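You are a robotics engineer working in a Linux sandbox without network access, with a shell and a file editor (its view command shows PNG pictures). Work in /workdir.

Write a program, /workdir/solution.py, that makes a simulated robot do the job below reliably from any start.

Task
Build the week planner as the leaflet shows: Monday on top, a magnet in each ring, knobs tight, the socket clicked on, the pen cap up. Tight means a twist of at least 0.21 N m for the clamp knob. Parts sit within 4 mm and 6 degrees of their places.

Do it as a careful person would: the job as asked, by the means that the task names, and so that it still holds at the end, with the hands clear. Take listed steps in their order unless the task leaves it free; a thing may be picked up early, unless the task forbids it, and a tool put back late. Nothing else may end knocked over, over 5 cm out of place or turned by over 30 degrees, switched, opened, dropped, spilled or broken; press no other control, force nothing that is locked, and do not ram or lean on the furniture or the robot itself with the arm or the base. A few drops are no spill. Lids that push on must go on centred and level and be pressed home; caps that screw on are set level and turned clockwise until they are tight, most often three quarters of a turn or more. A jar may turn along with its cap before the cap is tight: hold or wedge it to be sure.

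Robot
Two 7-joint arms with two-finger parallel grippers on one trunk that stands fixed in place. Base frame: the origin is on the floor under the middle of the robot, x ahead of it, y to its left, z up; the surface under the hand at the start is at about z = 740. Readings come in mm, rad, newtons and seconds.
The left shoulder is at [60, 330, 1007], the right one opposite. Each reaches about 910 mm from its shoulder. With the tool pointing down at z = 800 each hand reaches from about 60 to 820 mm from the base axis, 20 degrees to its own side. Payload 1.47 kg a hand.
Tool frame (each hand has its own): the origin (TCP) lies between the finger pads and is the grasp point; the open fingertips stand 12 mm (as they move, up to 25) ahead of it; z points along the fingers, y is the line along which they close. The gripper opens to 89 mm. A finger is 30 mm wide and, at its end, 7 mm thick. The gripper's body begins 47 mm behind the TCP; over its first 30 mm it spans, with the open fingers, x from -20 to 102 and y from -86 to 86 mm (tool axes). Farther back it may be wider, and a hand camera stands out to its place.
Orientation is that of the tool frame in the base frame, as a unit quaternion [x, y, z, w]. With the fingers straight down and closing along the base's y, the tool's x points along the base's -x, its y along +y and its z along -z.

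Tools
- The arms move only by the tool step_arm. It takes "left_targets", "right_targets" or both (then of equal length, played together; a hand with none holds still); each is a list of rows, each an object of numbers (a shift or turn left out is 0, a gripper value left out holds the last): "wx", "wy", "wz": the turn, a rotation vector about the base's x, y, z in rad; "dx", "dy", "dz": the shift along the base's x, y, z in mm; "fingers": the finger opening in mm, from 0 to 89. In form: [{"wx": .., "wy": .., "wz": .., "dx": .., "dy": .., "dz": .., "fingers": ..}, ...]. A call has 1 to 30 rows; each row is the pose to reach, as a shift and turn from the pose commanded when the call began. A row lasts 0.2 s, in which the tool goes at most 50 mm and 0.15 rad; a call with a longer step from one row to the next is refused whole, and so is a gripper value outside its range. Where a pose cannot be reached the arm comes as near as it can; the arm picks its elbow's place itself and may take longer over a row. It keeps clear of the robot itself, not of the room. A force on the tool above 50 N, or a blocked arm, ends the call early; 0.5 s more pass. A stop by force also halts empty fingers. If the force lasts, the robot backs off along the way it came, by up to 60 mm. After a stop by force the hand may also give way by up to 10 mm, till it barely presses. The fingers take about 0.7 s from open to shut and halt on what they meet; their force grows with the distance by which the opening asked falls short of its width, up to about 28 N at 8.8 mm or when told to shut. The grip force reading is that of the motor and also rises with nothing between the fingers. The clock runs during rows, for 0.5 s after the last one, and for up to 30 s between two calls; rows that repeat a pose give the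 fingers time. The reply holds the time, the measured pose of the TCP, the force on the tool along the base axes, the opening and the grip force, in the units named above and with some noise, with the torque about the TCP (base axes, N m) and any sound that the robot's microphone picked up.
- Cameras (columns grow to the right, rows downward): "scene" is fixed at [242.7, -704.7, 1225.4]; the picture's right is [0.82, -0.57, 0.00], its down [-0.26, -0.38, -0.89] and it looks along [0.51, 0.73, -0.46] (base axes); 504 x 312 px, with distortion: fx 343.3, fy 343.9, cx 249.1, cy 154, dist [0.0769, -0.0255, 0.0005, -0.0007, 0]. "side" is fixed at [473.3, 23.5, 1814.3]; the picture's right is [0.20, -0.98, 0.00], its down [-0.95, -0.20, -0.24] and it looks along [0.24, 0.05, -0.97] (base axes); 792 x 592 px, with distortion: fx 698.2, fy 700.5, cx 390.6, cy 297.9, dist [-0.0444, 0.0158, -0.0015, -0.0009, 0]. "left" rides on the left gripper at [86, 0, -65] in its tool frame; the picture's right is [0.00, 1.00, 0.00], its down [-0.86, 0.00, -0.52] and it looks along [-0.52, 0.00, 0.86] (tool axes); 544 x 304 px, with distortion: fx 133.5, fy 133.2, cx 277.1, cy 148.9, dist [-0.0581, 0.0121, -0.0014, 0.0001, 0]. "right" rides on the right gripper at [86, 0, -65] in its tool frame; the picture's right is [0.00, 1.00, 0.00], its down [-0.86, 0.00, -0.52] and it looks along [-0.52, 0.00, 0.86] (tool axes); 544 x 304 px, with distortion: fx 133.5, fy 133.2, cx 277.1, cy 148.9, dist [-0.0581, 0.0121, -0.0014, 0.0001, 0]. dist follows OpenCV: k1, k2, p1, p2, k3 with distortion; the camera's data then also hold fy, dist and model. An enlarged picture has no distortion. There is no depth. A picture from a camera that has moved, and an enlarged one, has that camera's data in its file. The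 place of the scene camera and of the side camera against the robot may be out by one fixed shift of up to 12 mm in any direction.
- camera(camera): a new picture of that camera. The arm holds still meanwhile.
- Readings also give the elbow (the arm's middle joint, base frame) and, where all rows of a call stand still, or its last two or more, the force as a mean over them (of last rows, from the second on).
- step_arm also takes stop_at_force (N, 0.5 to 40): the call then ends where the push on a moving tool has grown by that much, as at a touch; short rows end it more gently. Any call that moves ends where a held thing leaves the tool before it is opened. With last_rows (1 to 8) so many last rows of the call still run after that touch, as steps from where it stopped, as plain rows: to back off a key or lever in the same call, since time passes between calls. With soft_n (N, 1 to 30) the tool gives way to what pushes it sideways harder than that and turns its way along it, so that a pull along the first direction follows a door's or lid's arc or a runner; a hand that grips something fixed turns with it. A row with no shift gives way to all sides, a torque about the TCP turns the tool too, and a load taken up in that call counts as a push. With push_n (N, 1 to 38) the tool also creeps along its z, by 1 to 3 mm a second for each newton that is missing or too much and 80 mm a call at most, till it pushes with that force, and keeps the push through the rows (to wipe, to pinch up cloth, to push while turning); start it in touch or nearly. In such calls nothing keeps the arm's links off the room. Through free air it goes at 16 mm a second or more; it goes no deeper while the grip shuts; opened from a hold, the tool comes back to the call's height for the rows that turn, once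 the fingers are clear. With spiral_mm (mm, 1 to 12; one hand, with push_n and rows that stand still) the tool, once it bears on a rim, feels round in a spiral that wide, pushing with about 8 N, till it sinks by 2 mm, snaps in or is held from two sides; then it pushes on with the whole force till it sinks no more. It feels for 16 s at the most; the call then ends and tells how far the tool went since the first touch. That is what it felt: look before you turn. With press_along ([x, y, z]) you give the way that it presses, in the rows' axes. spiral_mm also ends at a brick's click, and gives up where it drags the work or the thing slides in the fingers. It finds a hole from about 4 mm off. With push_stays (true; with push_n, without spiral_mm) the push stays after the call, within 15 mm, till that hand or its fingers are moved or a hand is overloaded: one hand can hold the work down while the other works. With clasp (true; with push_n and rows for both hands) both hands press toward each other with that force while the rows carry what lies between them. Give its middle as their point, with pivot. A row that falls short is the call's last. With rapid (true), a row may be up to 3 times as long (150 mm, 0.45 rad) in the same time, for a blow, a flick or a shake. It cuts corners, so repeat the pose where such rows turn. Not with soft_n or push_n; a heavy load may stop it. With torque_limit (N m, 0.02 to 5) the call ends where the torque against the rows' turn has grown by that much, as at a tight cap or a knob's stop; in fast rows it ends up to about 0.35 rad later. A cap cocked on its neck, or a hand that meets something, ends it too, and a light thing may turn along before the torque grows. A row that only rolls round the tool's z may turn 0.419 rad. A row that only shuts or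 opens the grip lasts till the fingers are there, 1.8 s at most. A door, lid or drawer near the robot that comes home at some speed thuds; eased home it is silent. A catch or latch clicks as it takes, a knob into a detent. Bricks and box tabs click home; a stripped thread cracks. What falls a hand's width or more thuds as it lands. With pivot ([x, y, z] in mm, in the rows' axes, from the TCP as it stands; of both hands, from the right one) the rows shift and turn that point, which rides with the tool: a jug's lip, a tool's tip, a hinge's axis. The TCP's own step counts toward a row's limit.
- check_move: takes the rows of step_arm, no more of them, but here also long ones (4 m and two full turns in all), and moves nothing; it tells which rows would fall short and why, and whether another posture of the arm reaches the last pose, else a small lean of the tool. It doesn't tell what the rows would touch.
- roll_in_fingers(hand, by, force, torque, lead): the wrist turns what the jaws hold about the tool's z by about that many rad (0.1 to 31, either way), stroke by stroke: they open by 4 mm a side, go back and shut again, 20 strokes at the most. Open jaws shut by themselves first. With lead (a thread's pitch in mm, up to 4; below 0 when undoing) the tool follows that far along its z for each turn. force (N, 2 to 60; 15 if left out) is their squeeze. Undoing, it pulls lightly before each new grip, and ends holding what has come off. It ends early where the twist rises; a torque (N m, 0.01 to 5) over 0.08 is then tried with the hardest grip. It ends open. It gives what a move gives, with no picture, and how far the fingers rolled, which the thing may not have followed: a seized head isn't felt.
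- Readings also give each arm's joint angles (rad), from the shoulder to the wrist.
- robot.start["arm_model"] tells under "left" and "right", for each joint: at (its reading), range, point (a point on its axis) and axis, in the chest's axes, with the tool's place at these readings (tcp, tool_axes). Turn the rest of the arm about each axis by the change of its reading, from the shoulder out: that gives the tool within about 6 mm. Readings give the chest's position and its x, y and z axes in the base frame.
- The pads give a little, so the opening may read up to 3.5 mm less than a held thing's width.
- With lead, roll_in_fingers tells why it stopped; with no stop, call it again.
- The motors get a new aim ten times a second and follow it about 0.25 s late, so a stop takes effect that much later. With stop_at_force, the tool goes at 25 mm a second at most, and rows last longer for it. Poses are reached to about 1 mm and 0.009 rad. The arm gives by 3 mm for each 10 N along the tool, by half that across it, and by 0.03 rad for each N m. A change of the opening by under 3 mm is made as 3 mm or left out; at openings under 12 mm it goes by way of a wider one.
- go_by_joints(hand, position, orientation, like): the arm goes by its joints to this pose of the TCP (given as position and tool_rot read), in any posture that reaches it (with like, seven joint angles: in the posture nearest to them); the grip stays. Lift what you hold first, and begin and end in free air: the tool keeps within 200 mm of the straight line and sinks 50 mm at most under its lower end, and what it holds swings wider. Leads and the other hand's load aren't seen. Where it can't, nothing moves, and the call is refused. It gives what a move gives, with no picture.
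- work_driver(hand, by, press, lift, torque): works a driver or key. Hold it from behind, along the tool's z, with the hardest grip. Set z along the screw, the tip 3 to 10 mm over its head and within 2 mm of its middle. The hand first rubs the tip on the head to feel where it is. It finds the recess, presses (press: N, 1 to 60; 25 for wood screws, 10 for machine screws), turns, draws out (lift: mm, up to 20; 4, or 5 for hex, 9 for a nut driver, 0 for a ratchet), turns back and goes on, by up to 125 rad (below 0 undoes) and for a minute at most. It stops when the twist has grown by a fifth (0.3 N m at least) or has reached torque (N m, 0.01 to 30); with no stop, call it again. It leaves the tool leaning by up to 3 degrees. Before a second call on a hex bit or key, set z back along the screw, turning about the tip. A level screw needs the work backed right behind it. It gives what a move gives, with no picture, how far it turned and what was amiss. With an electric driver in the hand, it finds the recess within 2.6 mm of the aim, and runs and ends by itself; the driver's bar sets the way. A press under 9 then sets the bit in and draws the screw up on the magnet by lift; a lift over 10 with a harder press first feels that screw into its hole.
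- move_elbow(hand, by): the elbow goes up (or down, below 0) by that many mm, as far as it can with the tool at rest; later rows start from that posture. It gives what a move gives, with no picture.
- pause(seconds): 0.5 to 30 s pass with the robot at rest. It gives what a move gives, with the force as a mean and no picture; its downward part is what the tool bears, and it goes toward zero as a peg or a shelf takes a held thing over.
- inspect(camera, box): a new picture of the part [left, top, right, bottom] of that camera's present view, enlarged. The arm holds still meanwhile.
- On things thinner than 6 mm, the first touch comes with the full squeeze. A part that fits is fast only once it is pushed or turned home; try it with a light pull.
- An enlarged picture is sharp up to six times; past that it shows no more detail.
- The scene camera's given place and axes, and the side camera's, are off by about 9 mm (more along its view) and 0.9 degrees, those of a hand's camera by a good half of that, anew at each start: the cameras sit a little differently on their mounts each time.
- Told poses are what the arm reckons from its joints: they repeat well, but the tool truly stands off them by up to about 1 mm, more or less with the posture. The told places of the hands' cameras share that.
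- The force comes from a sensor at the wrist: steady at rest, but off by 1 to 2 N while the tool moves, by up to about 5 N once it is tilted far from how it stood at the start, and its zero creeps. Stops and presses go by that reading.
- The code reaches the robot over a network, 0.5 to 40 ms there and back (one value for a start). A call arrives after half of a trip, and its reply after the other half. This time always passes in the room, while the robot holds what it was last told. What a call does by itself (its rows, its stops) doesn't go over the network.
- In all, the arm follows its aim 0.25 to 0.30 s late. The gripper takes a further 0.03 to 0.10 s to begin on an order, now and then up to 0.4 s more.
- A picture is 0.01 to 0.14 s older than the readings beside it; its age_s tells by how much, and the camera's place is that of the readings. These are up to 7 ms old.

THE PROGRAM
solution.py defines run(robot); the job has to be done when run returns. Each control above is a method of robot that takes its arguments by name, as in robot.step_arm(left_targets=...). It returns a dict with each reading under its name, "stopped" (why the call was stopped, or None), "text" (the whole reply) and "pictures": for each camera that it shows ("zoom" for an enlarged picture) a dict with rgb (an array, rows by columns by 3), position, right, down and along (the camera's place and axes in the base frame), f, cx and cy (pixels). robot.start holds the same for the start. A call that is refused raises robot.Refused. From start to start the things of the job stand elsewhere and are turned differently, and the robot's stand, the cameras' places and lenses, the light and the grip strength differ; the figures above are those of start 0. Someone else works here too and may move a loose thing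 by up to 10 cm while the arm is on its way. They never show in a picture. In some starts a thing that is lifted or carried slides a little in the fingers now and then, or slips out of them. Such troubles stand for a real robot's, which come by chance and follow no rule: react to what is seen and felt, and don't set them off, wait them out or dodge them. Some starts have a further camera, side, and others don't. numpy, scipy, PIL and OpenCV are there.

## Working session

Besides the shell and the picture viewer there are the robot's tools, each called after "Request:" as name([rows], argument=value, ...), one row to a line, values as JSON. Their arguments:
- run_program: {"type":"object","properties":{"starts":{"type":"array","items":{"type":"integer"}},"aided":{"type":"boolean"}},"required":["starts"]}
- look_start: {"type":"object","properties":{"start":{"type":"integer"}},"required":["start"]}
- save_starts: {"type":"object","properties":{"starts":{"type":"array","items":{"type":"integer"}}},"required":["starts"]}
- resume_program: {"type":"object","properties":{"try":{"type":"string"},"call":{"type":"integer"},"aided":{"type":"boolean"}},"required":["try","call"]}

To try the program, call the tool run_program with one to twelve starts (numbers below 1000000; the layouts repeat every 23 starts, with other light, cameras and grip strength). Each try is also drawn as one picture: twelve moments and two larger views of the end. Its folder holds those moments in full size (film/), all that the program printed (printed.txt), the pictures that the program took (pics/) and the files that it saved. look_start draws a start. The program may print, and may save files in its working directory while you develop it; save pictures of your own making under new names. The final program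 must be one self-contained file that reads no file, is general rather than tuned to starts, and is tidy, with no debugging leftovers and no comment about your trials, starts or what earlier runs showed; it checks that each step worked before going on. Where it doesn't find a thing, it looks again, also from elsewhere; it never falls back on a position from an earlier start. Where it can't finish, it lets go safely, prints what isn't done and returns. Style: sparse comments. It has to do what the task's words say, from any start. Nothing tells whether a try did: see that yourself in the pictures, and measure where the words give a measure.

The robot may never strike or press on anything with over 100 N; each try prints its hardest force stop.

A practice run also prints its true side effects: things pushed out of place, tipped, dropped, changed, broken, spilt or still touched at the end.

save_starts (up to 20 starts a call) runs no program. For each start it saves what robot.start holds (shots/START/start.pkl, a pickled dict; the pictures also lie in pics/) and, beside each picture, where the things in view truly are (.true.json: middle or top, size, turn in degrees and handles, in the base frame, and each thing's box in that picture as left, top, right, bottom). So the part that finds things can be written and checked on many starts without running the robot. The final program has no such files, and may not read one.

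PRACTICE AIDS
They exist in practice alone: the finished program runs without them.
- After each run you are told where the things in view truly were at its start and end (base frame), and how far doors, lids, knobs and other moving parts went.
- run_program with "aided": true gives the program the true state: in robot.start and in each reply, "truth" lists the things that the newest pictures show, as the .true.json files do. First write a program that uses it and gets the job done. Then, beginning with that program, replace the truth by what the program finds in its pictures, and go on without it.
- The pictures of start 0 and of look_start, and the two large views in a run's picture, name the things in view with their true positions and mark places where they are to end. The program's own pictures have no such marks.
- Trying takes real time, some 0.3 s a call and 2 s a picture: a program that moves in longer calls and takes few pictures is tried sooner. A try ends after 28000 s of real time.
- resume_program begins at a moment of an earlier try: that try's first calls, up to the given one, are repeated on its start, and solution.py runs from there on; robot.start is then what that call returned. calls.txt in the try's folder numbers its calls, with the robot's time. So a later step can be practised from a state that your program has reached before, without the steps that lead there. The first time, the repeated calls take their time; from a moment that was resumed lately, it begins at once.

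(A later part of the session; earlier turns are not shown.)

```bash
cd /workdir && cat src/h_handling.py
```

```text
# ---------------------------------------------------------------- looking, taking and setting down

STATIONS = (('left', 600, 340), ('right', 610, -300), ('right', 600, 30))
SPARE_STATIONS = (('left', 520, 560), ('right', 520, -540), ('left', 520, 150), ('right', 690, -380), ('right', 520, -140))
WORK_AREA = (-600, 715)
RETRIES = 12
ABOVE_RIM = 25.0
SEARCH = ((0, 0), (0, 1.8), (0, -1.8), (1.8, 0), (-1.8, 0), (0, 3.5), (0, -3.5), (3.5, 0), (-3.5, 0))
RELAY_POINTS = ((640, -220), (600, 0), (540, 0), (540, -200), (540, 200), (620, -480), (620, 520), (480, -330), (480, 330))


def grown(part, T, margin):
    low, high = part.shape.low - margin, part.shape.high + margin
    return placed(T, list(itertools.product(*zip(low, high))))


def places_near(part):
    return [np.clip(part.centre[:2], (600, -450), (x, 450)) for x in (680, 600)] + list(RELAY_POINTS)


class Handler:
    """Keeps track of the parts and moves them about."""

    def __init__(self, room):
        self.room, self.edge, self.reserved = room, None, Boxes.join([])
        self.surveys, self.handled, self.tried = 0, None, np.eye(4)

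    def calibrate(self):
        for arm in self.room.arms:
            for x, y in ((600, 330), (640, 470), (680, 200)):
                arm.travel(frame((x, y * arm.side, TABLE + 250), tool_axes(0, 30)))
                if arm.calibrate() > 0.6:
                    break
            else:
                raise Trouble(f'the {arm.hand} camera does not show its fingers clearly')
            view = arm.picture()
            ground = np.array([(x, y, TABLE) for x in range(520, 860, 8) for y in range(-560, 560, 8)])
            arm.white = np.median(view.values(view.image, ground[view.sees(ground)]), 0) / TABLE_COLOUR

    def overview(self, stations):
        views = []
        for hand, x, y in stations:
            arm, y = getattr(self.room, hand), y + (0, 0, 50, -50)[self.surveys % 4]
            try:
                self.make_way(arm.other, np.array([x, y, TABLE + 280]))
                arm.travel(frame((x, y, TABLE + 280), tool_axes(0, 30)), opening=89)
            except Trouble:
                continue
            tall = self.room.boxes([part for part in self.room.parts if part.carrier is None])
            for near, far in ((x - 110, x + 220), (x + 190, x + 520)):
                view = arm.picture([(near, y - 290, TABLE), (far, y + 290, TABLE)])
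                views.append(view.block(Boxes.join([view.blockers, tall])))
        return views

    def survey(self):
        """Finds the loose parts that are not where they were, from further stations if need be."""
        views = self.overview(STATIONS) or self.overview(SPARE_STATIONS)
        if not views:
            raise Trouble('no hand gets a view of the table')
        if self.edge is None:
            chart = Map(views)
            self.edge = chart.table_edge()
            self.room.fixtures.update(leaflet=chart.leaflet(), rack=chart.rack(self.edge))
        loose = [part for part in self.room.parts if part.carrier is None]
        uppermost = [part for part in loose if part is self.handled or part.pose is None]
        self.find(uppermost, views)
        for view in views:
            view.block(Boxes.join([view.blockers] + [part.boxes for part in uppermost if part.pose is not None]))
        self.find([part for part in loose if part not in uppermost and self.gone(part, views)], views)
        self.surveys += 1

    def find(self, parts, views):
        former = {part: part.pose for part in parts}
        for part in parts:
            part.put(None)
        if parts and not self.identify(former, views):
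            self.identify(former, views + self.overview(SPARE_STATIONS))
        for part in parts:
            part.put(former[part] if part.pose is None else part.pose)

    def gone(self, part, views):
        sighting = self.sight(part.kind, part.pose, views)
        return sighting.fit.count > 10 and (sighting.quality < 0.25 or not part.is_at(sighting.pose, 6))

    def identify(self, former, views):
        """Looks for the lost among some parts, given with their former poses; tells whether all were found."""
        parts, chart = list(former), Map(views)
        ground = np.stack(np.broadcast_arrays(chart.XS[:, None], chart.YS, TABLE + 1), -1)
        behind = self.room.fixtures['leaflet'].distances(ground.reshape(-1, 3)).min(0, initial=99) < 5
        allowed = ~behind.reshape(ground.shape[:2]) & (ground[..., 0] > self.edge) & (np.abs(ground[..., 1]) < 700)
        for kind in dict.fromkeys(part.kind for part in parts if part.pose is None):
            alike = [part for part in self.room.parts if part.kind is kind]
            guesses = [guess for up in kind.ups for guess in chart.guesses(kind, up, allowed, len(alike) + 2)]
            sightings = [(merit, self.sight(kind, self.supported(kind, T), views)) for merit, T in guesses]
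            for merit, sighting in sorted(sightings, key=lambda s: -s[0] / 2 - s[1].quality):
                part, least = next((part for part in alike if part.pose is None), None), 0.35 if self.surveys else 0.53
                if part and merit / 2 + sighting.quality > least and self.vacant(kind, sighting.pose):
                    likely = frame(R=about(Z, -90)) if former[part] is None else former[part]
                    pose = min((sighting.pose @ flip for flip in kind.lookalikes), key=lambda T: gap(T, likely)[1])
                    sigma = (4, 4, 0.3, 0, 0, 2)
                    part.put(Sighting(kind, pose, sighting.views, sigma).best_lookalike(sigma).pose)
                    if self.surveys and (part is self.handled or not part.is_at(likely, 6)):
                        self.examine(part)
        return all(part.pose is not None for part in parts)

    def vacant(self, kind, T):
        """Tells whether a part could be at T; once things have fallen, it may lie on others, or across its like."""
        boxes, long = kind.shape.boxes.at(T), T[:3, :3] @ kind.long
        for other in self.room.parts:
            if other.pose is not None and other.boxes.clearance(boxes) < -5:
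                across = kind.slender and other.kind.slender and abs(long @ other.pose[:3, :3] @ other.kind.long) < 0.97
                if not self.surveys or other.kind.colour == kind.colour and not across:
                    return False
        return self.room.fixtures['leaflet'].clearance(boxes) > -8

    def examine(self, part):
        """Measures a part that may have fallen anyhow in three close views, and forgets it if they do not show it."""
        kind, guess, views = part.kind, part.pose, []
        arm = self.room.left if part.centre[1] > self.room.parts[0].centre[1] else self.room.right
        self.make_way(arm.other, part.centre)
        for line in unit(np.array([(1, 1, -1.3), (1, 0, -3), (1, -1, -1.3)])):
            with contextlib.suppress(Trouble):
                self.watch(arm, placed(guess, kind.inner), 2 * line, [part], dips=(45, 70))
                views.append(self.view_of(arm, part, 80 if kind.slender else 35, shade=0.9 if kind.colour == 'light' else 0.4))
        if views:
            sighting = fallen_sighting(kind, guess, views, self.edge + 3, self.room.random, self.supported)
            rest = self.supported(kind, kind.settled(sighting.pose))
            pose = rest if close_to(rest, sighting.pose, 5.5, 2) else sighting.pose
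            part.put(None)
            part.put(pose if sighting.quality > 0.3 and self.vacant(kind, pose) else None)

    def supported(self, kind, T):
        """A pose on the table, raised if the part lies in the rack, on the base or in its cradle."""
        foot, base = np.r_[placed(T, kind.shape.middle)[:2], TABLE - 1.5], self.room.parts[0]
        floors = [(self.room.fixtures['rack'], RACK_FLOOR), (self.room.fixtures['cradle'], CRADLE_FLOOR)]
        if base.pose is not None and not kind.slender:
            floors += [(base.boxes, height) for height in (POCKET_FLOOR, PLATE_TOP, RIDGE_TOP)]
        heights = [height for boxes, height in floors if boxes.distances(foot[None] + height * Z).min(initial=9) < 0.1]
        return shifted(T, max([0 if self.surveys else kind.cradle, *heights]) * Z)

    @staticmethod
    def sight(kind, T, views, sigma=(5, 5, 0.5, 0, 0, 4)):
        corners = placed(T, kind.shape.corners[::3])

        def sharpness(view):
            return view.sees(corners).mean() ** 3 * view.f / np.sum((view.eye - corners.mean(0)) ** 2)

        return Sighting(kind, T, sorted(views, key=sharpness)[-2:], sigma)

    def make_way(self, arm, point, distance=330):
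        """Sends an idle arm off to its own side if it is near the point."""
        if not arm.load and (arm.body().distances(point[None]).min() < distance - 120 or arm.pose[1, 3] * arm.side < 200):
            self.park(arm)

    def park(self, arm):
        places = ((430, 520, 270, 20), (480, 480, 320, 45), (520, 440, 300, 70))
        if not any(arm.reach(frame((x, y * arm.side, TABLE + z), tool_axes(0, pitch))) for x, y, z, pitch in places):
            raise Trouble(f'the {arm.hand} arm cannot get out of the way')

    def view_of(self, arm, part, margin=12, shade=0.4):
        view = arm.picture(grown(part, part.pose, margin))
        view.shade = shade
        return view.block(Boxes.join([view.blockers, self.room.clutter([part])]))

    def look_at(self, arm, part):
        """Measures a part where it lies or is held; fails if it is no longer there."""
        view, kind, held = self.view_of(arm, part, 18), part.kind, isinstance(part.carrier, Arm)
        sigma = (1.5, 1.5, 1.5, 0.5, 0.5, 0.5) if held else (4, 4, 1, 0.2, 0.2, 3)
        sighting = Sighting(kind, part.pose, [view], sigma).or_slid(sigma)
        if held and sighting.quality < 0.45:
            return
        if sighting.quality < 0.3:
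            raise Trouble(f'the {part.name} is not where it was')
        doubtful = sighting.marks and sighting.mismatch > 0.3
        best = sighting.best_lookalike(np.array(sigma) / 2, 0.15) if doubtful else sighting
        sunk = 0 if held else (part.centre - placed(best.pose, part.shape.middle))[2]
        part.put(shifted(best.pose, sunk * Z), part.carrier)
        if best is not sighting:
            self.handled = None
            raise Trouble(f'the {part.name} lies another way round')

    def look_in_hand(self, arm, part):
        """Follows how the part slides in the fingers by comparing looks; fails if it has slipped out."""
        part.check_held()
        tool, views, kind = arm.pose, [self.view_of(arm, part)], part.kind
        grasp = tool[:3, :3], tool[:3, 3]
        if part.looks is None:
            sighting = Sighting(kind, part.pose, views, (1.5, 0.3, 0.7, 0.2, 0.4, 0.3), *grasp)
            across = tool[:3, 0] @ (placed(sighting.pose, part.shape.middle) - part.centre)
            part.put(shifted(part.pose, across * tool[:3, 0] * (not kind.slender)), arm)
            part.looks = inverse(tool) @ sighting.pose
            return
        former, wide = tool @ part.looks, (3, 0.2, 3, 0.2, 3, 0.2)
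        same = Sighting(kind, former, views, (0.5, 0.2, 0.5, 0.2, 0.3, 0.2), *grasp)
        moved = Sighting(kind, former, views, wide, *grasp).or_slid(wide)
        if moved.fit.score > max(same.fit.score + 0.15, 0.3) and moved.quality > same.quality:
            part.regrip(moved.pose @ inverse(former) @ part.pose)
            part.looks = inverse(tool) @ moved.pose

    def watch(self, arm, points, line, skip, avoid=(), dips=(12, 27, 45)):
        """Takes a free hand to where its camera sees the points, as nearly along the line as may be."""
        centre, distance = (points.min(0) + points.max(0)) / 2, 150 + 0.35 * np.linalg.norm(np.ptp(points, axis=0))
        screens = Boxes.join([arm.other.body(), self.room.boxes(skip)])
        obstacles, hand, stands = Boxes.join([arm.obstacles(), *avoid]), gripper_boxes(89), []
        for yaw, dip, lean, far in itertools.product(range(-100, 101, 20), dips, (15, 35), (1, 1.3, 1.8)):
            sight, R = about(Z, yaw) @ about(Y, dip) @ X, tool_axes(yaw, 121 - dip - lean)
            T = frame(centre - far * distance * sight - R @ arm.mount[:3, 3], R)
            cost = far / 3 + yaw * arm.side / 900 + max(TABLE + 120 - T[2, 3], 0) / 150
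            stands.append((cost - abs(sight @ line) - 1.5 * arm.sees_from(T, points, screens), T))
        fit = (T for _, T in sorted(stands, key=lambda stand: stand[0])
               if hand.at(T).clearance(obstacles) > 25 and arm.postures([T], obstacles, 10)[1].min(initial=99) < 5)
        if not any(arm.reach(T, opening=89, avoid=avoid) for T in itertools.islice(fit, 6)):
            raise Trouble(f'the {arm.hand} hand has nowhere to watch from')

    def view_on_site(self, arm, part, points, least=0.4):
        """A view of the part whose camera pose is trued up by what it shows of the planner so far."""
        base, built = self.room.parts[0], Shape(2.5)
        for other in self.room.parts:
            if other is base or other.rides(base) and other is not part:
                built.include(other.shape, inverse(base.pose) @ other.pose)
        view = arm.picture(points)
        hands, view.shade = view.blockers, 0.4
        loose = self.room.boxes([other for other in self.room.parts if other is base or other.rides(base) and other is not part])
        fit = Fit([(built.done(), view.block(Boxes.join([hands, loose])))], base.pose, (2, 2, 2, 0.3, 0.3, 0.4), pivot=points.mean(0))
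        if fit.score < least:
            raise Trouble('the base is not where it was')
        view.pose = base.pose @ inverse(fit.pose) @ view.pose
        return view.block(Boxes.join([hands, self.room.boxes([part])]))

    def follow_base(self, arm, part, points):
        """Takes a view on site and notes from it how the planner has shifted on the table."""
        base, view, centre = self.room.parts[0], self.view_on_site(arm, part, points, 0.3), points.mean(0)
        drift = arm.pose @ arm.mount @ inverse(view.pose)
        drift = shifted(turned(np.eye(4), about(Z, heading(drift[:3, 0])), centre), flattened(placed(drift, centre) - centre, Z))
        base.put(drift @ base.pose)
        view.pose = drift @ view.pose
        return view

    def line_up(self, part, seat):
        """Measures how a held part stands to the rim of its seat; the fingers hide so much of a short one that it takes both cameras."""
        arm, kind, ends = part.carrier, part.kind, grown(part, seat, 20)
        tool, points = arm.pose, np.vstack([grown(part, part.pose, 15), ends, ends - 20 * Z])
        views = [self.view_on_site(arm.other, part, points)]
        if not kind.slender:
            with contextlib.suppress(Trouble):
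                views.append(self.view_on_site(arm, part, points))
        sigma, grasp = (3, 0.5, 3, 0.3, 2, 0.3), (tool[:3, :3], tool[:3, 3])
        best = Sighting(kind, part.pose, views, sigma, *grasp).or_slid(sigma)
        for angle in (8, -8, 16, -16, 24, -24):
            if best.quality < 0.4:
                other = Sighting(kind, turned(part.pose, about(tool[:3, 1], angle), tool[:3, 3]), views, sigma, *grasp)
< truncated lines 254-289 >
...           raise Trouble(f'the {part.name} is not between the fingers')
        part.put(arm.pose @ inverse(hold.tool), arm)
        part.hold, part.looks = hold, None
        self.look_in_hand(arm, part)
        if isinstance(giver, Arm):
            giver.grip(min(giver.width + 16, 89))
            giver.line(backed(giver.aim))
            self.park(giver)
        else:
            arm.shift(berth.spot.lift, 15)
        self.look_in_hand(arm, part)

    def carry(self, part, berth):
        """Brings the held part to where its straight way into the spot begins."""
        arm = berth.arm
        tool = self.tried = berth.pose @ inverse(part.offset)
        self.make_way(arm.other, tool[:3, 3])
        arm.travel(shifted(tool, berth.spot.lift), [tool, berth.spot.way_out(tool)])
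        self.look_in_hand(arm, part)

    def bring(self, part, goal):
        """Carries the part to just before the goal, changing the hold on the way if need be."""
        if part.pose is None:
            raise Trouble(f'the {part.name} is not to be seen')
        if isinstance(part.carrier, Arm):
            berth = Planner(self.room, part).berth(part.carrier, part.hold, goal)
            if berth:
                self.carry(part, berth)
                return berth
            self.put_away(part.carrier, part)
        for _ in range(4):
            planner, start = Planner(self.room, part), self.here(part)
            legs = planner.direct(start, goal)
            if not legs and part.kind.slender:
                legs = planner.handover(start, goal)
            if legs:
                for leg in legs:
                    self.take(part, leg)
                    self.carry(part, leg.leave)
                return legs[-1].leave
            if not planner.berths(start, 1):
                self.clear_round(part)
                continue
            yaws = (0, 90, 180, 270)[:1 if part.kind.round and part.pose[2, 2] > 0.9 else 4]
            legs = planner.relay(start, self.free_spots(part, RELAY_POINTS, part.kind.ups, yaws), goal)
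            if not legs:
                ups = sorted(part.kind.ups, key=lambda up: abs(abs(up[2]) - abs(part.pose[2, 2])), reverse=True)
                stops = self.free_spots(part, RELAY_POINTS, ups, yaws, (0, 9))
                legs = next(filter(None, (planner.direct(start, stop) for stop in stops)), [])
            if not legs:
                break
            self.take(part, legs[0])
            self.carry(part, legs[0].leave)
            self.set_down(part, legs[0].leave)
        raise Trouble(f'there is no way to bring the {part.name} to its place')

    def attempt(self, step, *arguments):
        """Runs a step; after a mishap it frees the hands, looks round again and tries another way."""
        self.room.setbacks = []
        for mishaps in itertools.count():
            try:
                if mishaps:
                    self.recover()
                return step(*arguments)
            except Trouble:
                self.room.setbacks.append(self.tried)
                if mishaps == RETRIES:
                    raise

    def recover(self):
        for arm in self.room.arms:
            self.free_hand(arm)
        self.survey()

    def free_hand(self, arm):
        """Puts down what the hand holds and draws it back from whatever is near."""
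        for part in [part for part in self.room.parts if part.carrier is arm]:
            self.put_away(arm, part)
        if arm.hand_boxes().at(arm.pose).clearance(arm.obstacles()) < 8:
            arm.line(backed(arm.aim), 10, stop_at_force=10)

    def stand_clear(self):
        for step, arm in itertools.product((self.free_hand, self.park), self.room.arms):
            with contextlib.suppress(Trouble):
                step(arm)

    def put_away(self, arm, part):
        """Sets a held part down wherever its hold allows."""
        if not part.hold.fits(arm.width):
            return part.put(None)
        planner, kind = Planner(self.room, part), part.kind
        for rise in (0, 5, 12, 24):
            for spot in self.free_spots(part, places_near(part), kind.ups, (0, 90, 45, 135), [rise]):
                for poses in (spot.poses, [T @ flip for T in spot.poses for flip in kind.lookalikes]):
                    berth = planner.berth(arm, part.hold, Spot(poses, spot.lift))
                    if berth:
                        self.carry(part, berth)
                        return self.set_down(part, berth)
        raise Trouble(f'there is no room to put the {part.name} down')

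    def insert(self, part, goal, depth, suits=lambda hold: True, press=5.0, slack=3.0):
        """Brings a part over a seat of this depth and lowers it in; where it catches on the rim, it tries round about."""
        spot, offsets = Spot([goal @ spin for spin in part.kind.spins], (depth + ABOVE_RIM) * Z, suits), list(SEARCH)
        for _ in range(3):
            berth = self.bring(part, spot)
            arm, goal, rim = berth.arm, berth.pose, shifted(berth.pose, depth * Z)
            lowered = arm.body().at(frame(-spot.lift))
            points = np.vstack([placed(T, part.kind.inner[:30]) for T in (part.pose, rim, goal)])
            line = arm.pose[:3, 1] * (1 if part.kind.slender else 0.2)
            self.watch(arm.other, points, line, [part], [lowered, lowered.at(frame(-HOVER * arm.pose[:3, 2]))])
            aside = unit(np.cross(Z, arm.pose[:3, 1]))
            while offsets and self.line_up(part, rim):
                across, along = offsets.pop(0)
                if self.lower(part, shifted(goal, across * aside + along * np.cross(aside, Z)), depth, press) < slack:
                    return berth
                arm.shift((goal[2, 3] - part.pose[2, 3]) * Z + spot.lift, 8)
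                part.check_held()
            if not offsets:
                break
        raise Trouble(f'the {part.name} does not go in')

    @staticmethod
    def lower(part, goal, depth, press):
        """Moves a held part to its seat in small steps, giving way sideways, till it bears; tells what is left to go."""
        arm, tool, up = part.carrier, goal @ inverse(part.offset), goal[:3, 2]
        arm.line(shifted(tool, (depth + ABOVE_RIM) * up), 10)
        rest, height, nudges = arm.weigh(), depth + 3, 0
        arm.line(shifted(tool, (depth + 4) * up), 5, stop_at_force=5)
        while height > -6:
            stopped = arm.line(shifted(tool, height * up), 4, stop_at_force=press + 3)
            force, torque = arm.wrench - rest
            push, reached = force @ up, (part.pose - goal)[:3, 3] @ up
            side = force - push * up
            if reached > 4.5 and (stopped or push > 3.5 or abs(torque @ tool[:3, 1]) > 0.25 and push > 1.2):
                if np.linalg.norm(side) < 0.5 or nudges == 4:
                    break
                tool, height, nudges = shifted(tool, 0.8 * unit(side)), reached - 0.3, nudges + 1
            elif stopped or push > press:
                break
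            else:
                tool = shifted(tool, 0.2 * (side - np.clip(side, -0.6, 0.6)))
                height -= 1 if height > depth - 6 or height < 4.5 else min(height - 4, 10)
        return (part.pose - goal)[:3, 3] @ up

    def clear_round(self, part):
        """Moves aside a neighbour that keeps the fingers off a part, or drags either into the open."""
        flat = np.ptp(placed(part.pose, part.shape.corners)[:, 2]) < 10
        if flat and self.drag(part):
            return
        gaps = {other: other.boxes.clearance(part.boxes, 99) for other in self.room.parts[1:]
                if other is not part and other.carrier is None and other.pose is not None}
        near = sorted(gaps, key=gaps.get)[:3]
        culprits = [other for other in near if Planner(self.room, part, [other]).berths(self.here(part), 1)]
        if any(self.move_aside(other, part.boxes) for other in culprits) or not flat and self.drag(part):
            return
        for other in [other for other in near if gaps[other] < 15]:
            if self.move_aside(other, part.boxes) or self.drag(other) and self.move_aside(other, part.boxes):
                return
        raise Trouble(f'the {part.name} is out of reach')

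    def drag_ways(self, part):
        """Ways into the open for a long part, each as a shift to the side and a shift toward the robot."""
        others, lying = self.room.clutter([part]), part.kind.settled(part.pose)
        least, planner = min(part.boxes.clearance(others), 6) - 1.5, Planner(self.room, part)
        ways = itertools.product(range(-400, 401, 20), range(-40, 200, 20), (0, 5, -5, 12, -12, 25, -25))
        for length, pull, skew in sorted(ways, key=lambda way: np.abs(way) @ (1, 1, 10)):
            slide = length * about(Z, skew) @ Y
            end = slide - pull * X
            offsets = [*np.linspace(0 * X, slide, 12), *np.linspace(slide, end, 6)]
            if ((length or not skew) and self.on_table(part, shifted(lying, end))
                    and part.boxes.at(frame(end)).clearance(others) > 15
                    and all(part.boxes.at(frame(offset)).clearance(others) > least for offset in offsets)
                    and all(planner.berths(Spot([shifted(lying, end + lag * X)]), 1) for lag in (12, 0))):
                yield [shift for shift in (slide, -pull * X) if shift.any()]

    def drag_stance(self, part, start, shift):
        """An arm, a tool pose in the part's frame and an opening with which fingertips on its top can shift it."""
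        corners, along = placed(start, part.shape.corners), flattened(start[:3, :3] @ part.kind.long, Z)
        top = np.r_[placed(start, part.shape.middle)[:2], corners[:, 2].max()]
        tip, obstacles = 0.3 * np.ptp(corners @ along) * along, self.room.obstacles([part])
        stances = [(top + s * tip, tool_axes(heading(along) + yaw, pitch), 70)
                   for s in (0, 1, -1) for pitch in (15, 30, 45) for yaw in (90, -90)]
        stances += [(top - 1.2 * s * tip, tool_axes(heading(s * tip) + yaw, pitch), 8)
                    for yaw in (0, 35, -35) for pitch in (30, 50) for s in (1, -1)]
        for (point, R, opening), arm in itertools.product(stances, self.room.arms):
            tool, hand = frame(point - R @ (-16, 0, fingertip(opening)), R), gripper_boxes(opening)
            poses = [shifted(tool, offset) for offset in (50 * Z, 0 * Z, shift, shift + 50 * Z)]
            if (R[0, 2] > -0.2 and all(hand.at(T).clearance(obstacles) > 2 for T in [tool, *between(tool, poses[2], 25)])
                    and len(arm.postures(poses, obstacles, 10)[1])):
                return arm, inverse(start) @ tool, opening
        return None

    def drag(self, part):
        """Slides a long part into the open with two fingertips pressed on its top; tells whether there was a way."""
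        for shifts in itertools.islice(self.drag_ways(part), 25 if part.kind.slender else 0):
            starts = part.pose, shifted(part.pose, shifts[0])
            stances = [self.drag_stance(part, *leg) for leg in zip(starts, shifts)]
            if all(stances):
                break
        else:
            return False
        for shift, (arm, stance, opening) in zip(shifts, stances):
            tool = self.tried = part.pose @ stance
            self.make_way(arm.other, part.centre)
            arm.travel(shifted(tool, 50 * Z), [tool, shifted(tool, shift), shifted(tool, shift + 50 * Z)], opening=opening)
            self.look_at(arm, part)
            arm.line(shifted(part.pose @ stance, 8 * Z))
            arm.shift(-13 * Z, 1, stop_at_force=7)
            arm.shift(shift, 10)
            arm.shift(50 * Z)
            part.put(part.kind.settled(shifted(part.pose, shift)))
            self.look_at(arm, part)
        return True

    def move_aside(self, part, away_from=None):
        """Puts a part down in a clear place nearby; tells whether there was a way."""
        planner, start = Planner(self.room, part), self.here(part)
        up = max(part.kind.ups, key=lambda v: abs(v @ part.pose[2, :3]))
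        up = up * np.sign(up @ part.pose[2, :3])
        yaw = heading(part.pose[:3, :3] @ part.kind.resting(up)[0, :3])
        for spot in self.free_spots(part, places_near(part), [up], [yaw], away_from=away_from):
            for leg in planner.direct(start, spot):
                self.take(part, leg)
                self.carry(part, leg.leave)
                self.set_down(part, leg.leave)
                return True
        return False

    def clear_away(self, parts):
        """Moves all the parts aside, in whichever order the fingers can get at them."""
        while parts:
            moved = next(filter(self.move_aside, parts), None)
            if moved is None:
                raise Trouble(f'the {parts[0].name} cannot be moved aside')
            parts.remove(moved)

    def let_go(self, part, berth, carrier=None):
        arm = berth.arm
        part.put(berth.pose, carrier)
        arm.grip(berth.opening)
        arm.line(berth.spot.way_out(arm.aim), 20)

    def set_down(self, part, berth):
        arm = berth.arm
        tool = berth.pose @ inverse(part.offset)
        if not arm.line(shifted(tool, 5 * Z), 5, stop_at_force=8):
            arm.line(shifted(tool, -1.5 * Z), 1, stop_at_force=6)
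        self.let_go(part, berth)
        part.put(part.kind.settled(part.pose))
        self.look_at(arm, part)
        self.handled = None

    def free_spots(self, part, near, ups, yaws, rises=(0,), away_from=None):
        """Clear places on the table or just over it, nearest first to each of the given points in turn."""
        taken = Boxes.join([self.room.clutter([part]), self.reserved, away_from or self.reserved])
        grid = np.array([(x, y) for x in np.arange(self.edge + 40, 800, 20) for y in range(-560, 580, 20)])
        for up, rise, yaw, point in itertools.product(ups, rises, yaws, near):
            for x, y in grid[np.argsort(np.linalg.norm(grid - point, axis=1))[:250]]:
                T = part.kind.resting(up, x, y, yaw)
                if self.on_table(part, T) and part.shape.boxes.at(T).clearance(taken) > 27:
                    yield Spot([shifted(T, rise * Z) @ spin for spin in part.kind.spins], (30 if part.kind.round else 45) * Z)
                    break

    def on_table(self, part, T):
        x, y, _ = placed(T, part.shape.corners).T
        return x.min() > self.edge + 22 and y.min() > WORK_AREA[0] and y.max() < WORK_AREA[1]

    def here(self, part):
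        """The spot where a part lies, with a lift that takes it out of any seat."""
        others = self.room.boxes([other for other in self.room.parts if other is part or other.rides(part)])
        lifts = range(30 if part.kind.round else 45, 200, 15)
        lift = next((z for z in lifts if part.boxes.at(frame(z * Z)).clearance(others) > 1), 45)
        return Spot([part.pose @ spin for spin in part.kind.spins], (lift + 10 * (lift > 45)) * Z, loose=True)
```

```bash
cd /workdir && cat src/g_plan.py && grep -n -B2 -A22 "def pen_kind" src/d_kit.py && grep -n -A16 "def cradle_under" src/*.py && grep -n -A22 "def pinch" src/d_kit.py && grep -n -A25 "def gripper_boxes" src/*.py && grep -n -A6 "def fingertip" src/*.py
```

```text
# ---------------------------------------------------------------- planning how to hold things

HOVER = 60.0


def backed(tool, distance=HOVER):
    return shifted(tool, -distance * tool[:3, 2])


class Spot:
    """Where a part is met: the poses that serve equally, the straight way out and the holds that suit."""

    def __init__(self, poses, lift=45 * Z, suits=lambda hold: True, loose=False):
        self.poses, self.lift, self.suits, self.loose, self.known = poses, lift, suits, loose, {}

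    def way_out(self, tool):
        """Where the empty hand goes: back along its fingers, or up out of a deep seat."""
        return shifted(tool, self.lift) if np.linalg.norm(self.lift) > 62 and tool[2, 2] < -0.8 else backed(tool)


class Berth:
    """One arm's way to take or leave a part at a spot with one hold."""

    def __init__(self, arm, hold, spot, pose, grasp, opening, postures, costs):
        self.arm, self.hold, self.spot, self.pose, self.grasp, self.opening = arm, hold, spot, pose, grasp, opening
        self.postures, self.costs, self.cost = postures, costs, costs.min() + hold.cost / 2


class Leg:
    """A carry by one arm from one berth to another."""

    def __init__(self, take, leave):
        costs = (take.costs[:, None] + leave.costs + 1.5 * effort(take.postures[:, None], leave.postures)
                 + 0.5 * effort(take.postures, take.arm.joints)[:, None])
        twist = gap(take.pose @ take.grasp, leave.pose @ leave.grasp)[1]
        self.take, self.leave, self.cost = take, leave, costs.min() + take.hold.cost + twist / 200
        self.like = take.postures[costs.min(1).argmin()]


def total_cost(legs):
    return sum(leg.cost for leg in legs)


class Planner:
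    """Finds holds, and stops on the way, with which a part gets from where it is to where it belongs."""

    def __init__(self, room, part, ignore=()):
        self.room, self.part = room, part
        self.holds = sorted(part.kind.holds, key=lambda hold: hold.cost)
        skip = [other for other in room.parts if other is part or other.rides(part) or other in ignore]
        self.obstacles = room.obstacles(skip)

    def opening(self, hold, grasp, tool, spot):
        """The widest opening with which the hand comes and goes untouched, and the room that it has."""
        shut = gripper_boxes(hold.width)
        if any(shut.at(shifted(tool, spot.lift * s)).clearance(self.obstacles, 5) < 1 for s in (0, 0.3, 0.6, 1)):
            return None, 0
        for spare in (20, 13, 8, 5):
            opening = min(hold.width + spare, 89)
            hand = gripper_boxes(opening)
            way = (spot.way_out(tool) - tool)[:3, 3]
            room = min(hand.at(shifted(tool, s * way)).clearance(self.obstacles, 9) for s in (0, 0.2, 0.5, 1))
            if room > 1 + spare / 8 and (grasp is hold.tool or hand.at(grasp).clearance(self.part.shape.boxes) > 1):
                return opening, min(room, spare / 2)
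        return None, 0

    def berth(self, arm, hold, spot):
        """The cheapest way for this arm to meet the part at the spot with this hold, if there is any."""
        if (arm, hold) not in spot.known:
            grasps = [hold.tool, *hold.leans * spot.loose] if spot.suits(hold) else []
            found = (self.berth_with(arm, hold, spot, grasp) for grasp in grasps)
            spot.known[arm, hold] = next(filter(None, found), None)
        return spot.known[arm, hold]

    def berth_with(self, arm, hold, spot, grasp):
        tools = [pose @ grasp for pose in spot.poses]
        stretch = np.array([np.linalg.norm(backed(tool, 247)[:3, 3] - arm.chain.points[1]) for tool in tools])
        found, tried = [], 0
        for i in np.argsort(np.abs(stretch - 470)):
            tool = tools[i]
            blind = placed(tool, arm.mount[:3, 3])[2] < TABLE + 25
            if blind or stretch[i] > 715 or tool[2, 2] > 0.3 or len(found) > 2 or tried > 5:
                continue
            opening, room = self.opening(hold, grasp, tool, spot)
            if opening is not None:
                tried += 1
                postures, costs = arm.postures([tool, shifted(tool, spot.lift), spot.way_out(tool)], self.obstacles, 10)
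                if len(costs):
                    failures = sum(close_to(tool, T, 14, 20) for T in self.room.setbacks)
                    costs += 2 / (room + 1) + (grasp is not hold.tool) + 2 * failures
                    found.append(Berth(arm, hold, spot, spot.poses[i], grasp, opening, postures, costs))
        return min(found, key=lambda berth: berth.cost, default=None)

    def berths(self, spot, limit=30):
        """For each arm, the berths at the spot with the best holds."""
        return [berth for arm in self.room.arms
                for berth in itertools.islice(filter(None, (self.berth(arm, h, spot) for h in self.holds)), limit)]

    def direct(self, start, end, choices=None, enough=8):
        """The cheapest single carry from start to end, as a list of one leg or none."""
        found = []
        first, second = (start, end) if len(start.poses) < len(end.poses) else (end, start)
        for hold, arm in choices or itertools.product(self.holds, self.room.arms):
            if len(found) >= enough and hold.cost > found[-1].take.hold.cost + 0.01 or len(found) >= 3 * enough:
                break
            if end.suits(hold) and self.berth(arm, hold, first) and self.berth(arm, hold, second):
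                found.append(Leg(self.berth(arm, hold, start), self.berth(arm, hold, end)))
        return sorted(found, key=lambda leg: leg.cost)[:1]

    def relay(self, start, stops, end):
        """Two carries, with a new hold taken at one of the stops."""
        choices = [[(b.hold, b.arm) for b in sorted(self.berths(spot), key=lambda b: b.hold.cost)] for spot in (start, end)]
        found = []
        for stop in stops if all(choices) else ():
            legs = self.direct(start, stop, choices[0], 3)
            legs += self.direct(stop, end, choices[1], 3) if legs else []
            found += [legs] * (len(legs) == 2)
            if len(found) >= 4:
                break
        return min(found, key=total_cost, default=[])

    def handover(self, start, end):
        """Two carries, with the part passed from hand to hand."""
        pairs = [(a, b) for a in self.berths(start) for b in self.berths(end) if a.arm is not b.arm]
        found = []
        for a, b in sorted(pairs, key=lambda pair: pair[0].cost + pair[1].cost):
            tools = [a.hold.tool, b.hold.tool]
            hands = [Boxes.join(gripper_boxes(c.hold.width + 20).at(backed(c.hold.tool, s)) for s in (0, HOVER)) for c in (a, b)]
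            span = backed(tools[0], 200)[:3, 3] - backed(tools[1], 200)[:3, 3]
            if np.linalg.norm(span) < 220 or hands[0].clearance(hands[1]) < 16:
                continue
            middle = (tools[0][:3, 3] + tools[1][:3, 3]) / 2
            for ahead, at in (((0.5, 0, -1), (590, 0, TABLE + 170)), ((1, 0, -0.5), (590, 0, TABLE + 200)),
                              ((0.5, 0, -1), (520, 0, TABLE + 290)), ((1, 0, -0.5), (580, 0, TABLE + 340))):
                R = Rotation.align_vectors([a.arm.side * Y, unit(np.array(ahead, float))],
                                           [unit(span), tools[0][:3, 2] + tools[1][:3, 2]])[0].as_matrix()
                spot = Spot([frame(at - R @ middle, R)], 0 * Z)
                if self.part.shape.boxes.at(spot.poses[0]).clearance(self.obstacles) > 25:
                    give, take = self.berth(a.arm, a.hold, spot), self.berth(b.arm, b.hold, spot)
                    if give and take:
                        found.append([Leg(a, give), Leg(take, b)])
                        break
            if len(found) >= 6:
                break
        return min(found, key=total_cost, default=[])
244-
245-
246:def pen_kind():
247-    shape = Shape().cone((7.75, 7.75), (0.5, 133.3)).cone((7.75, 7.75), (94, 100))
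248-    kind = Kind(shape, 'purple', [X], True, 1, cradle=CRADLE_FLOOR).mark((-2, 2), (-2, 2), (96, 98), None, 'purple', 0)
249-    return kind.pinch(Y, 16, [(0, 0, z) for z in (67, 82)], -Z, 180, (4, 2.5, 1))
250-
251-
252-def cradle_under(pen):
253-    pegs = [(x, y, (0, 10)) for x in ((-54, -46), (46, 54)) for y in ((-12.5, -8.5), (8.5, 12.5))]
254-    T = frame((*pen.centre[:2], TABLE), about(Z, heading(pen.pose[:3, 2])))
255-    return Boxes.spanning([((-55, 55), (-13.5, 13.5), (0, CRADLE_FLOOR)), *pegs]).at(T)
src/d_kit.py:252:def cradle_under(pen):
src/d_kit.py-253-    pegs = [(x, y, (0, 10)) for x in ((-54, -46), (46, 54)) for y in ((-12.5, -8.5), (8.5, 12.5))]
src/d_kit.py-254-    T = frame((*pen.centre[:2], TABLE), about(Z, heading(pen.pose[:3, 2])))
src/d_kit.py-255-    return Boxes.spanning([((-55, 55), (-13.5, 13.5), (0, CRADLE_FLOOR)), *pegs]).at(T)
40:    def pinch(self, axis, width, points, toward, spread, depths, cost=0.0, leans=(), corner=0):
41-        """Adds holds that close along the axis, the fingers pointing within spread degrees of toward.
42-
43-        With corner, the part is held that far off the middle of the pads, so that slanting fingers clear the table.
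44-        """
45-        opened = gripper_boxes(min(width + 7, 89))
46-        for angle, sign, (k, depth) in itertools.product(range(-spread, min(spread + 1, 180), 15), (1, -1),
47-                                                         enumerate(depths)):
48-            z = about(axis, angle) @ toward
49-            R = np.c_[np.cross(sign * axis, z), sign * axis, z]
50-            for point, aside in itertools.product(np.array(points, float), {corner, -corner}):
51-                tool = frame(point + R @ (aside, 0, depth - fingertip(width)), R)
52-                if opened.at(tool).clearance(self.shape.boxes) > 0.4:
53-                    askew = abs((angle + 45) % 90 - 45) / 90
54-                    lever = np.linalg.norm(point - self.shape.middle) / 70
55-                    leaning = [turned(tool, about(self.long, s * lean), point) for lean in leans for s in (1, -1)]
56-                    self.holds.append(Hold(tool, width, cost + 0.5 * k + askew + lever ** 2, leaning))
57-        return self
58-
59-    def mark(self, x, y, z, normal, look, expected=1.0):
60-        """Adds a patch that tells lookalike poses apart: a colour, print, a deep hole or one darker than what is above it."""
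61-        points = np.random.default_rng(0).uniform(*np.transpose([x, y, z]), (60, 3))
62-        self.marks.append((points[points[:, 0].argsort()], normal, look, expected))
src/b_arm.py:21:def gripper_boxes(opening):
src/b_arm.py-22-    a, tip = opening / 2, fingertip(opening)
src/b_arm.py-23-    finger = np.array([[(-16, 16), (a, a + 7), (tip - 42, tip)],
src/b_arm.py-24-                       [(-8.5, 8.5), (a + 7, a + 14.5), (tip - 45, tip - 8)],
src/b_arm.py-25-                       [(-14.5, 14.5), (min(a + 3, 14), a + 18), (-47, min(tip - 38, -36 if a > 25 else 0))],
src/b_arm.py-26-                       [(-7, 7), (a + 14, a + 32), (-60, tip - 42)],
src/b_arm.py-27-                       [(-7, 7), (a + 14, 57 + 0.34 * opening), (-85, tip - 54)]])
src/b_arm.py-28-    body = [[(-24, 24), (-53, 53), (-80, -45)], [(-36, 36), (-53, 53), (-150, -80)],
src/b_arm.py-29-            [(-59, -30), (-25, 25), (-120, -78)], [(70, 111), (-16, 16), (-100, -58)],
src/b_arm.py-30-            [(36, 80), (-7, 7), (-125, -85)]]
src/b_arm.py-31-    return Boxes.spanning(np.concatenate([finger, finger * [[1], [-1], [1]], body]))
src/b_arm.py-32-
src/b_arm.py-33-
src/b_arm.py-34-def finger_outline(opening):
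src/b_arm.py-35-    """Edges of the two fingers that the hand's own camera sees against the table."""
src/b_arm.py-36-    lines = [((15.91, 6.9, -2 if opening > 70 else 1), (15.91, 6.9, 7.5), X, Y),
src/b_arm.py-37-             ((15.18, 2.6, 10.21), (15.18, 6.2, 10.21), X, Z), ((-10, 0, 10.54), (10, 0, 10.54), -Y, Z),
src/b_arm.py-38-             ((-14.53, 0, -25), (-14.53, 0, 6), -Y, -X)]
src/b_arm.py-39-    if opening < 70:
src/b_arm.py-40-        lines.append(((8.07, 13.79, -18), (8.07, 13.79, -4), X, Y))
src/b_arm.py-41-    if opening < 30:
src/b_arm.py-42-        lines.append(((5.51, 9, 2.82), (5.51, 12, 2.82), X, Z))
src/b_arm.py-43-    shape, offset = Shape(1.0), np.array([0, opening / 2, finger_advance(opening)])
src/b_arm.py-44-    for (a, b, n1, n2), mirror in itertools.product(lines, ([1, 1, 1], [1, -1, 1])):
src/b_arm.py-45-        shape.line((a + offset) * mirror, (b + offset) * mirror, n1 * mirror, n2 * mirror)
src/b_arm.py-46-    return shape.done()
src/b_arm.py:17:def fingertip(opening):
src/b_arm.py-18-    return 11.5 + finger_advance(opening)
src/b_arm.py-19-
src/b_arm.py-20-
src/b_arm.py-21-def gripper_boxes(opening):
src/b_arm.py-22-    a, tip = opening / 2, fingertip(opening)
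src/b_arm.py-23-    finger = np.array([[(-16, 16), (a, a + 7), (tip - 42, tip)],
```

```bash
cd /workdir && sed -n 252,292p src/h_handling.py; grep -n -E "pen" runs/076_start13/dev.txt | grep -v "open" | cut -c1-200 | tail -50
```

```text
            if best.quality < 0.4:
                other = Sighting(kind, turned(part.pose, about(tool[:3, 1], angle), tool[:3, 3]), views, sigma, *grasp)
                best = other if other.quality > max(best.quality + 0.1, 0.4) else best
        if best.marks and best.mismatch > 0.3:
            best = best.best_lookalike(np.array(sigma) / 4, 0.15)
        change = gap(best.pose, part.pose)
        if best.quality > 0.3:
            part.regrip(best.pose)
            part.looks = None
        return change[0] < 8 and change[1] < 5 if best.quality > 0.3 else not kind.slender

    def confirm(self, arm, part):
        """Checks that a part sits where it was put."""
        view = self.view_on_site(arm, part, grown(part, part.pose, 30))
        sighting = Sighting(part.kind, part.pose, [view], (2, 2, 2, 1, 1, 1))
        miss = flattened(placed(sighting.pose, part.shape.middle) - part.centre, unit(view.eye - part.centre))
        if sighting.quality < 0.25 or np.linalg.norm(miss) > 4:
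            part.put(part.pose)
            raise Trouble(f'the {part.name} is not in its place')

    def take(self, part, leg):
        berth, giver, self.handled = leg.take, part.carrier, part
        arm, hold = berth.arm, berth.hold
        if not isinstance(giver, Arm):
            part.put(berth.pose, giver)
            self.make_way(arm.other, part.centre)
        tool = self.tried = part.pose @ berth.grasp
        arm.travel(backed(tool), [tool, shifted(tool, berth.spot.lift)], leg.like, berth.opening)
        self.look_at(arm, part)
        tool = part.pose @ berth.grasp
        if arm.line(backed(tool, 35)) or arm.line(tool, 5, stop_at_force=8):
            arm.line(backed(tool))
            raise Trouble(f'something is in the way of the {part.name}')
        arm.grip(max(hold.width - 12, 0))
        if not hold.fits(arm.width) or arm.width > hold.width + 2.5:
            arm.grip(berth.opening)
            arm.line(backed(tool))
            raise Trouble(f'the {part.name} is not between the fingers')
        part.put(arm.pose @ inverse(hold.tool), arm)
        part.hold, part.looks = hold, None
        self.look_in_hand(arm, part)
2:[32] found 8 13 41.2 base [716  35 761]; head [ 689 -289  750]; post [ 693 -227  751]; post [ 694 -153  751]; Frid [715 353 759]; Thur [543 293 756]; Wedn [752 353 755]; Tues [640 380 758]; Mond [68
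529:[1889] STEP 23 the pen t 2272 real 2721
530:[1889] TAKE pen left c8.6 h[-23.   0.  82.] o36 [816 303 773] z[ 0.26 -0.   -0.97] x[-0. -1. -0.] -> [668 -67 849] z[ 0.69 -0.72 -0.01] x[-0. -0.  1.]
531:[1895]   see pen [265] q 0.43 s 0.43 n 201 mm 0.00 d [3.9  3.22 1.34] [ 0.12 -0.   -0.4 ]
532:[1900] TROUBLE the pen is not between the fingers
533:[1929] EXAMINE pen True [825. 320. 754.] up [ 0.97 -0.26 -0.  ] moved [ 3. 15.] q [0.33] [272, 273, 274] true[ 0.3  0.5 -2.5] y-180 t90 mm 0.01 18s
534:[1929] found 266 271 19.0 pen [825 320 751]
535:[1929] TAKE pen left c9.0 h[-23.   0.  67.] o29 [819 319 773] z[ 0.26 -0.   -0.97] x[-0. -1. -0.] -> [668 -67 834] z[ 0.69 -0.72 -0.01] x[-0. -0.  1.]
536:[1936]   see pen [275] q 0.46 s 0.46 n 200 mm 0.00 d [0.49 1.11 1.13] [0.01 0.   0.02]
537:[1941] TROUBLE the pen is not between the fingers
538:[1971] EXAMINE pen True [825. 319. 755.] up [ 1.  0. -0.] moved [4. 0.] q [0.34] [282, 283, 284] true[ 0.4  0.5 -3.9] y-180 t90 mm 0.03 18s
539:[1971] found 276 281 19.1 pen [825 319 751]
540:[1971] TAKE pen left c10.6 h[23.  0. 82.] o29 [818 304 773] z[ 0.26 -0.   -0.97] x[-0. -1. -0.] -> [668 -67 849] z[ 0.69 -0.72 -0.01] x[-0. -0.  1.]
541:[1978]   see pen [285] q 0.44 s 0.44 n 201 mm 0.00 d [1.03 2.18 0.76] [ 0.07 -0.    0.22]
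542:[1983] TROUBLE the pen is not between the fingers
543:[2014] EXAMINE pen True [824. 319. 757.] up [-0.5   0.87 -0.01] moved [  6. 120.] q [0.48] [292, 293, 294] true[ 0.2  0.8 -5.5] y-180 t90 mm 0.00 20s
544:[2014] found 286 291 21.1 pen [824 319 757]
545:[2014] TAKE pen left c9.3 h[22.  0. 67.] o21 [813 319 776] z[ 0.5   0.   -0.87] x[-0. -1. -0.] -> [669 -68 834] z[ 0.69 -0.72 -0.01] x[-0. -0.  1.]
546:[2019]   see pen [295] q 0.56 s 0.56 n 199 mm 0.01 d [ 0.84 -1.6  -1.55] [-0.14  0.   -0.42]
547:[2022] TROUBLE something is in the way of the pen
548:[2051] EXAMINE pen True [825. 319. 752.] up [ 0.  1. -0.] moved [ 1. 90.] q [0.34] [302, 303, 304] true[-0.8  1.  -0.6] y-180 t90 mm 0.02 18s
549:[2051] found 296 301 19.6 pen [825 319 751]
550:[2051] TAKE pen left c12.7 h[23.  0. 82.] o29 [819 304 773] z[ 0.26 -0.   -0.97] x[-0. -1. -0.] -> [668 -67 849] z[ 0.69 -0.72 -0.01] x[-0. -0.  1.]
551:[2058]   see pen [305] q 0.45 s 0.45 n 201 mm 0.00 d [0.98 2.3  0.98] [0.06 0.   0.36]
552:[2063] TROUBLE the pen is not between the fingers
553:[2094] EXAMINE pen True [824. 319. 756.] up [ 0.87 -0.5  -0.  ] moved [ 6. 30.] q [0.38] [312, 313, 314] true[-0.1  0.7 -5.4] y-180 t90 mm 0.07 17s
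554:[2094] found 306 311 18.5 pen [824 319 756]
555:[2094] TAKE pen left c11.5 h[22.  0. 67.] o21 [813 319 775] z[ 0.5  -0.   -0.87] x[-0. -1. -0.] -> [669 -68 834] z[ 0.69 -0.72 -0.01] x[-0. -0.  1.]
556:[2101]   see pen [315] q 0.56 s 0.56 n 199 mm 0.01 d [ 0.56 -1.99 -0.99] [-0.06  0.   -0.2 ]
557:[2106] TROUBLE the pen is not between the fingers
558:[2137] EXAMINE pen True [826. 319. 753.] up [-0.5  -0.87 -0.  ] moved [  2. 120.] q [0.34] [322, 323, 324] true[-0.6  1.  -1.9] y-180 t90 mm 0.01 18s
559:[2137] found 316 321 18.6 pen [826 319 751]
560:[2137] TAKE pen left c14.8 h[23.  0. 82.] o24 [819 304 773] z[ 0.26 -0.   -0.97] x[-0. -1. -0.] -> [668 -67 849] z[ 0.69 -0.72 -0.01] x[-0. -0.  1.]
561:[2144]   see pen [325] q 0.45 s 0.45 n 201 mm 0.00 d [0.96 2.42 0.95] [0.04 0.   0.4 ]
562:[2149] TROUBLE the pen is not between the fingers
563:[2181] EXAMINE pen True [826. 317. 748.] up [ 1.  0. -0.] moved [3. 0.] q [0.36] [332, 333, 334] true[-1.9  2.6  3. ] y-180 t90 mm 0.27 19s
564:[2181] found 326 331 20.6 pen [826 317 751]
565:[2181] TAKE pen left c16.8 h[-23.   0.  82.] o24 [820 302 773] z[ 0.26 -0.   -0.97] x[-0. -1. -0.] -> [668 -67 849] z[ 0.69 -0.72 -0.01] x[-0. -0.  1.]
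566:[2188]   see pen [335] q 0.43 s 0.43 n 201 mm 0.00 d [-0.58  4.14  0.85] [0.05 0.   0.3 ]
567:[2193] TROUBLE the pen is not between the fingers
568:[2223] EXAMINE pen True [825. 319. 752.] up [ 1.  0. -0.] moved [2. 0.] q [0.34] [342, 343, 344] true[-0.6  1.  -0.6] y-180 t90 mm 0.01 19s
569:[2223] found 336 341 20.1 pen [825 319 751]
570:[2223] TAKE pen left c15.2 h[23.  0. 67.] o29 [818 319 773] z[ 0.26 -0.   -0.97] x[-0. -1. -0.] -> [668 -67 834] z[ 0.69 -0.72 -0.01] x[-0. -0.  1.]
571:[2229]   see pen [345] q 0.48 s 0.48 n 199 mm 0.00 d [0.79 1.83 1.  ] [ 0.06 -0.    0.27]
572:[2234] TROUBLE the pen is not between the fingers
```

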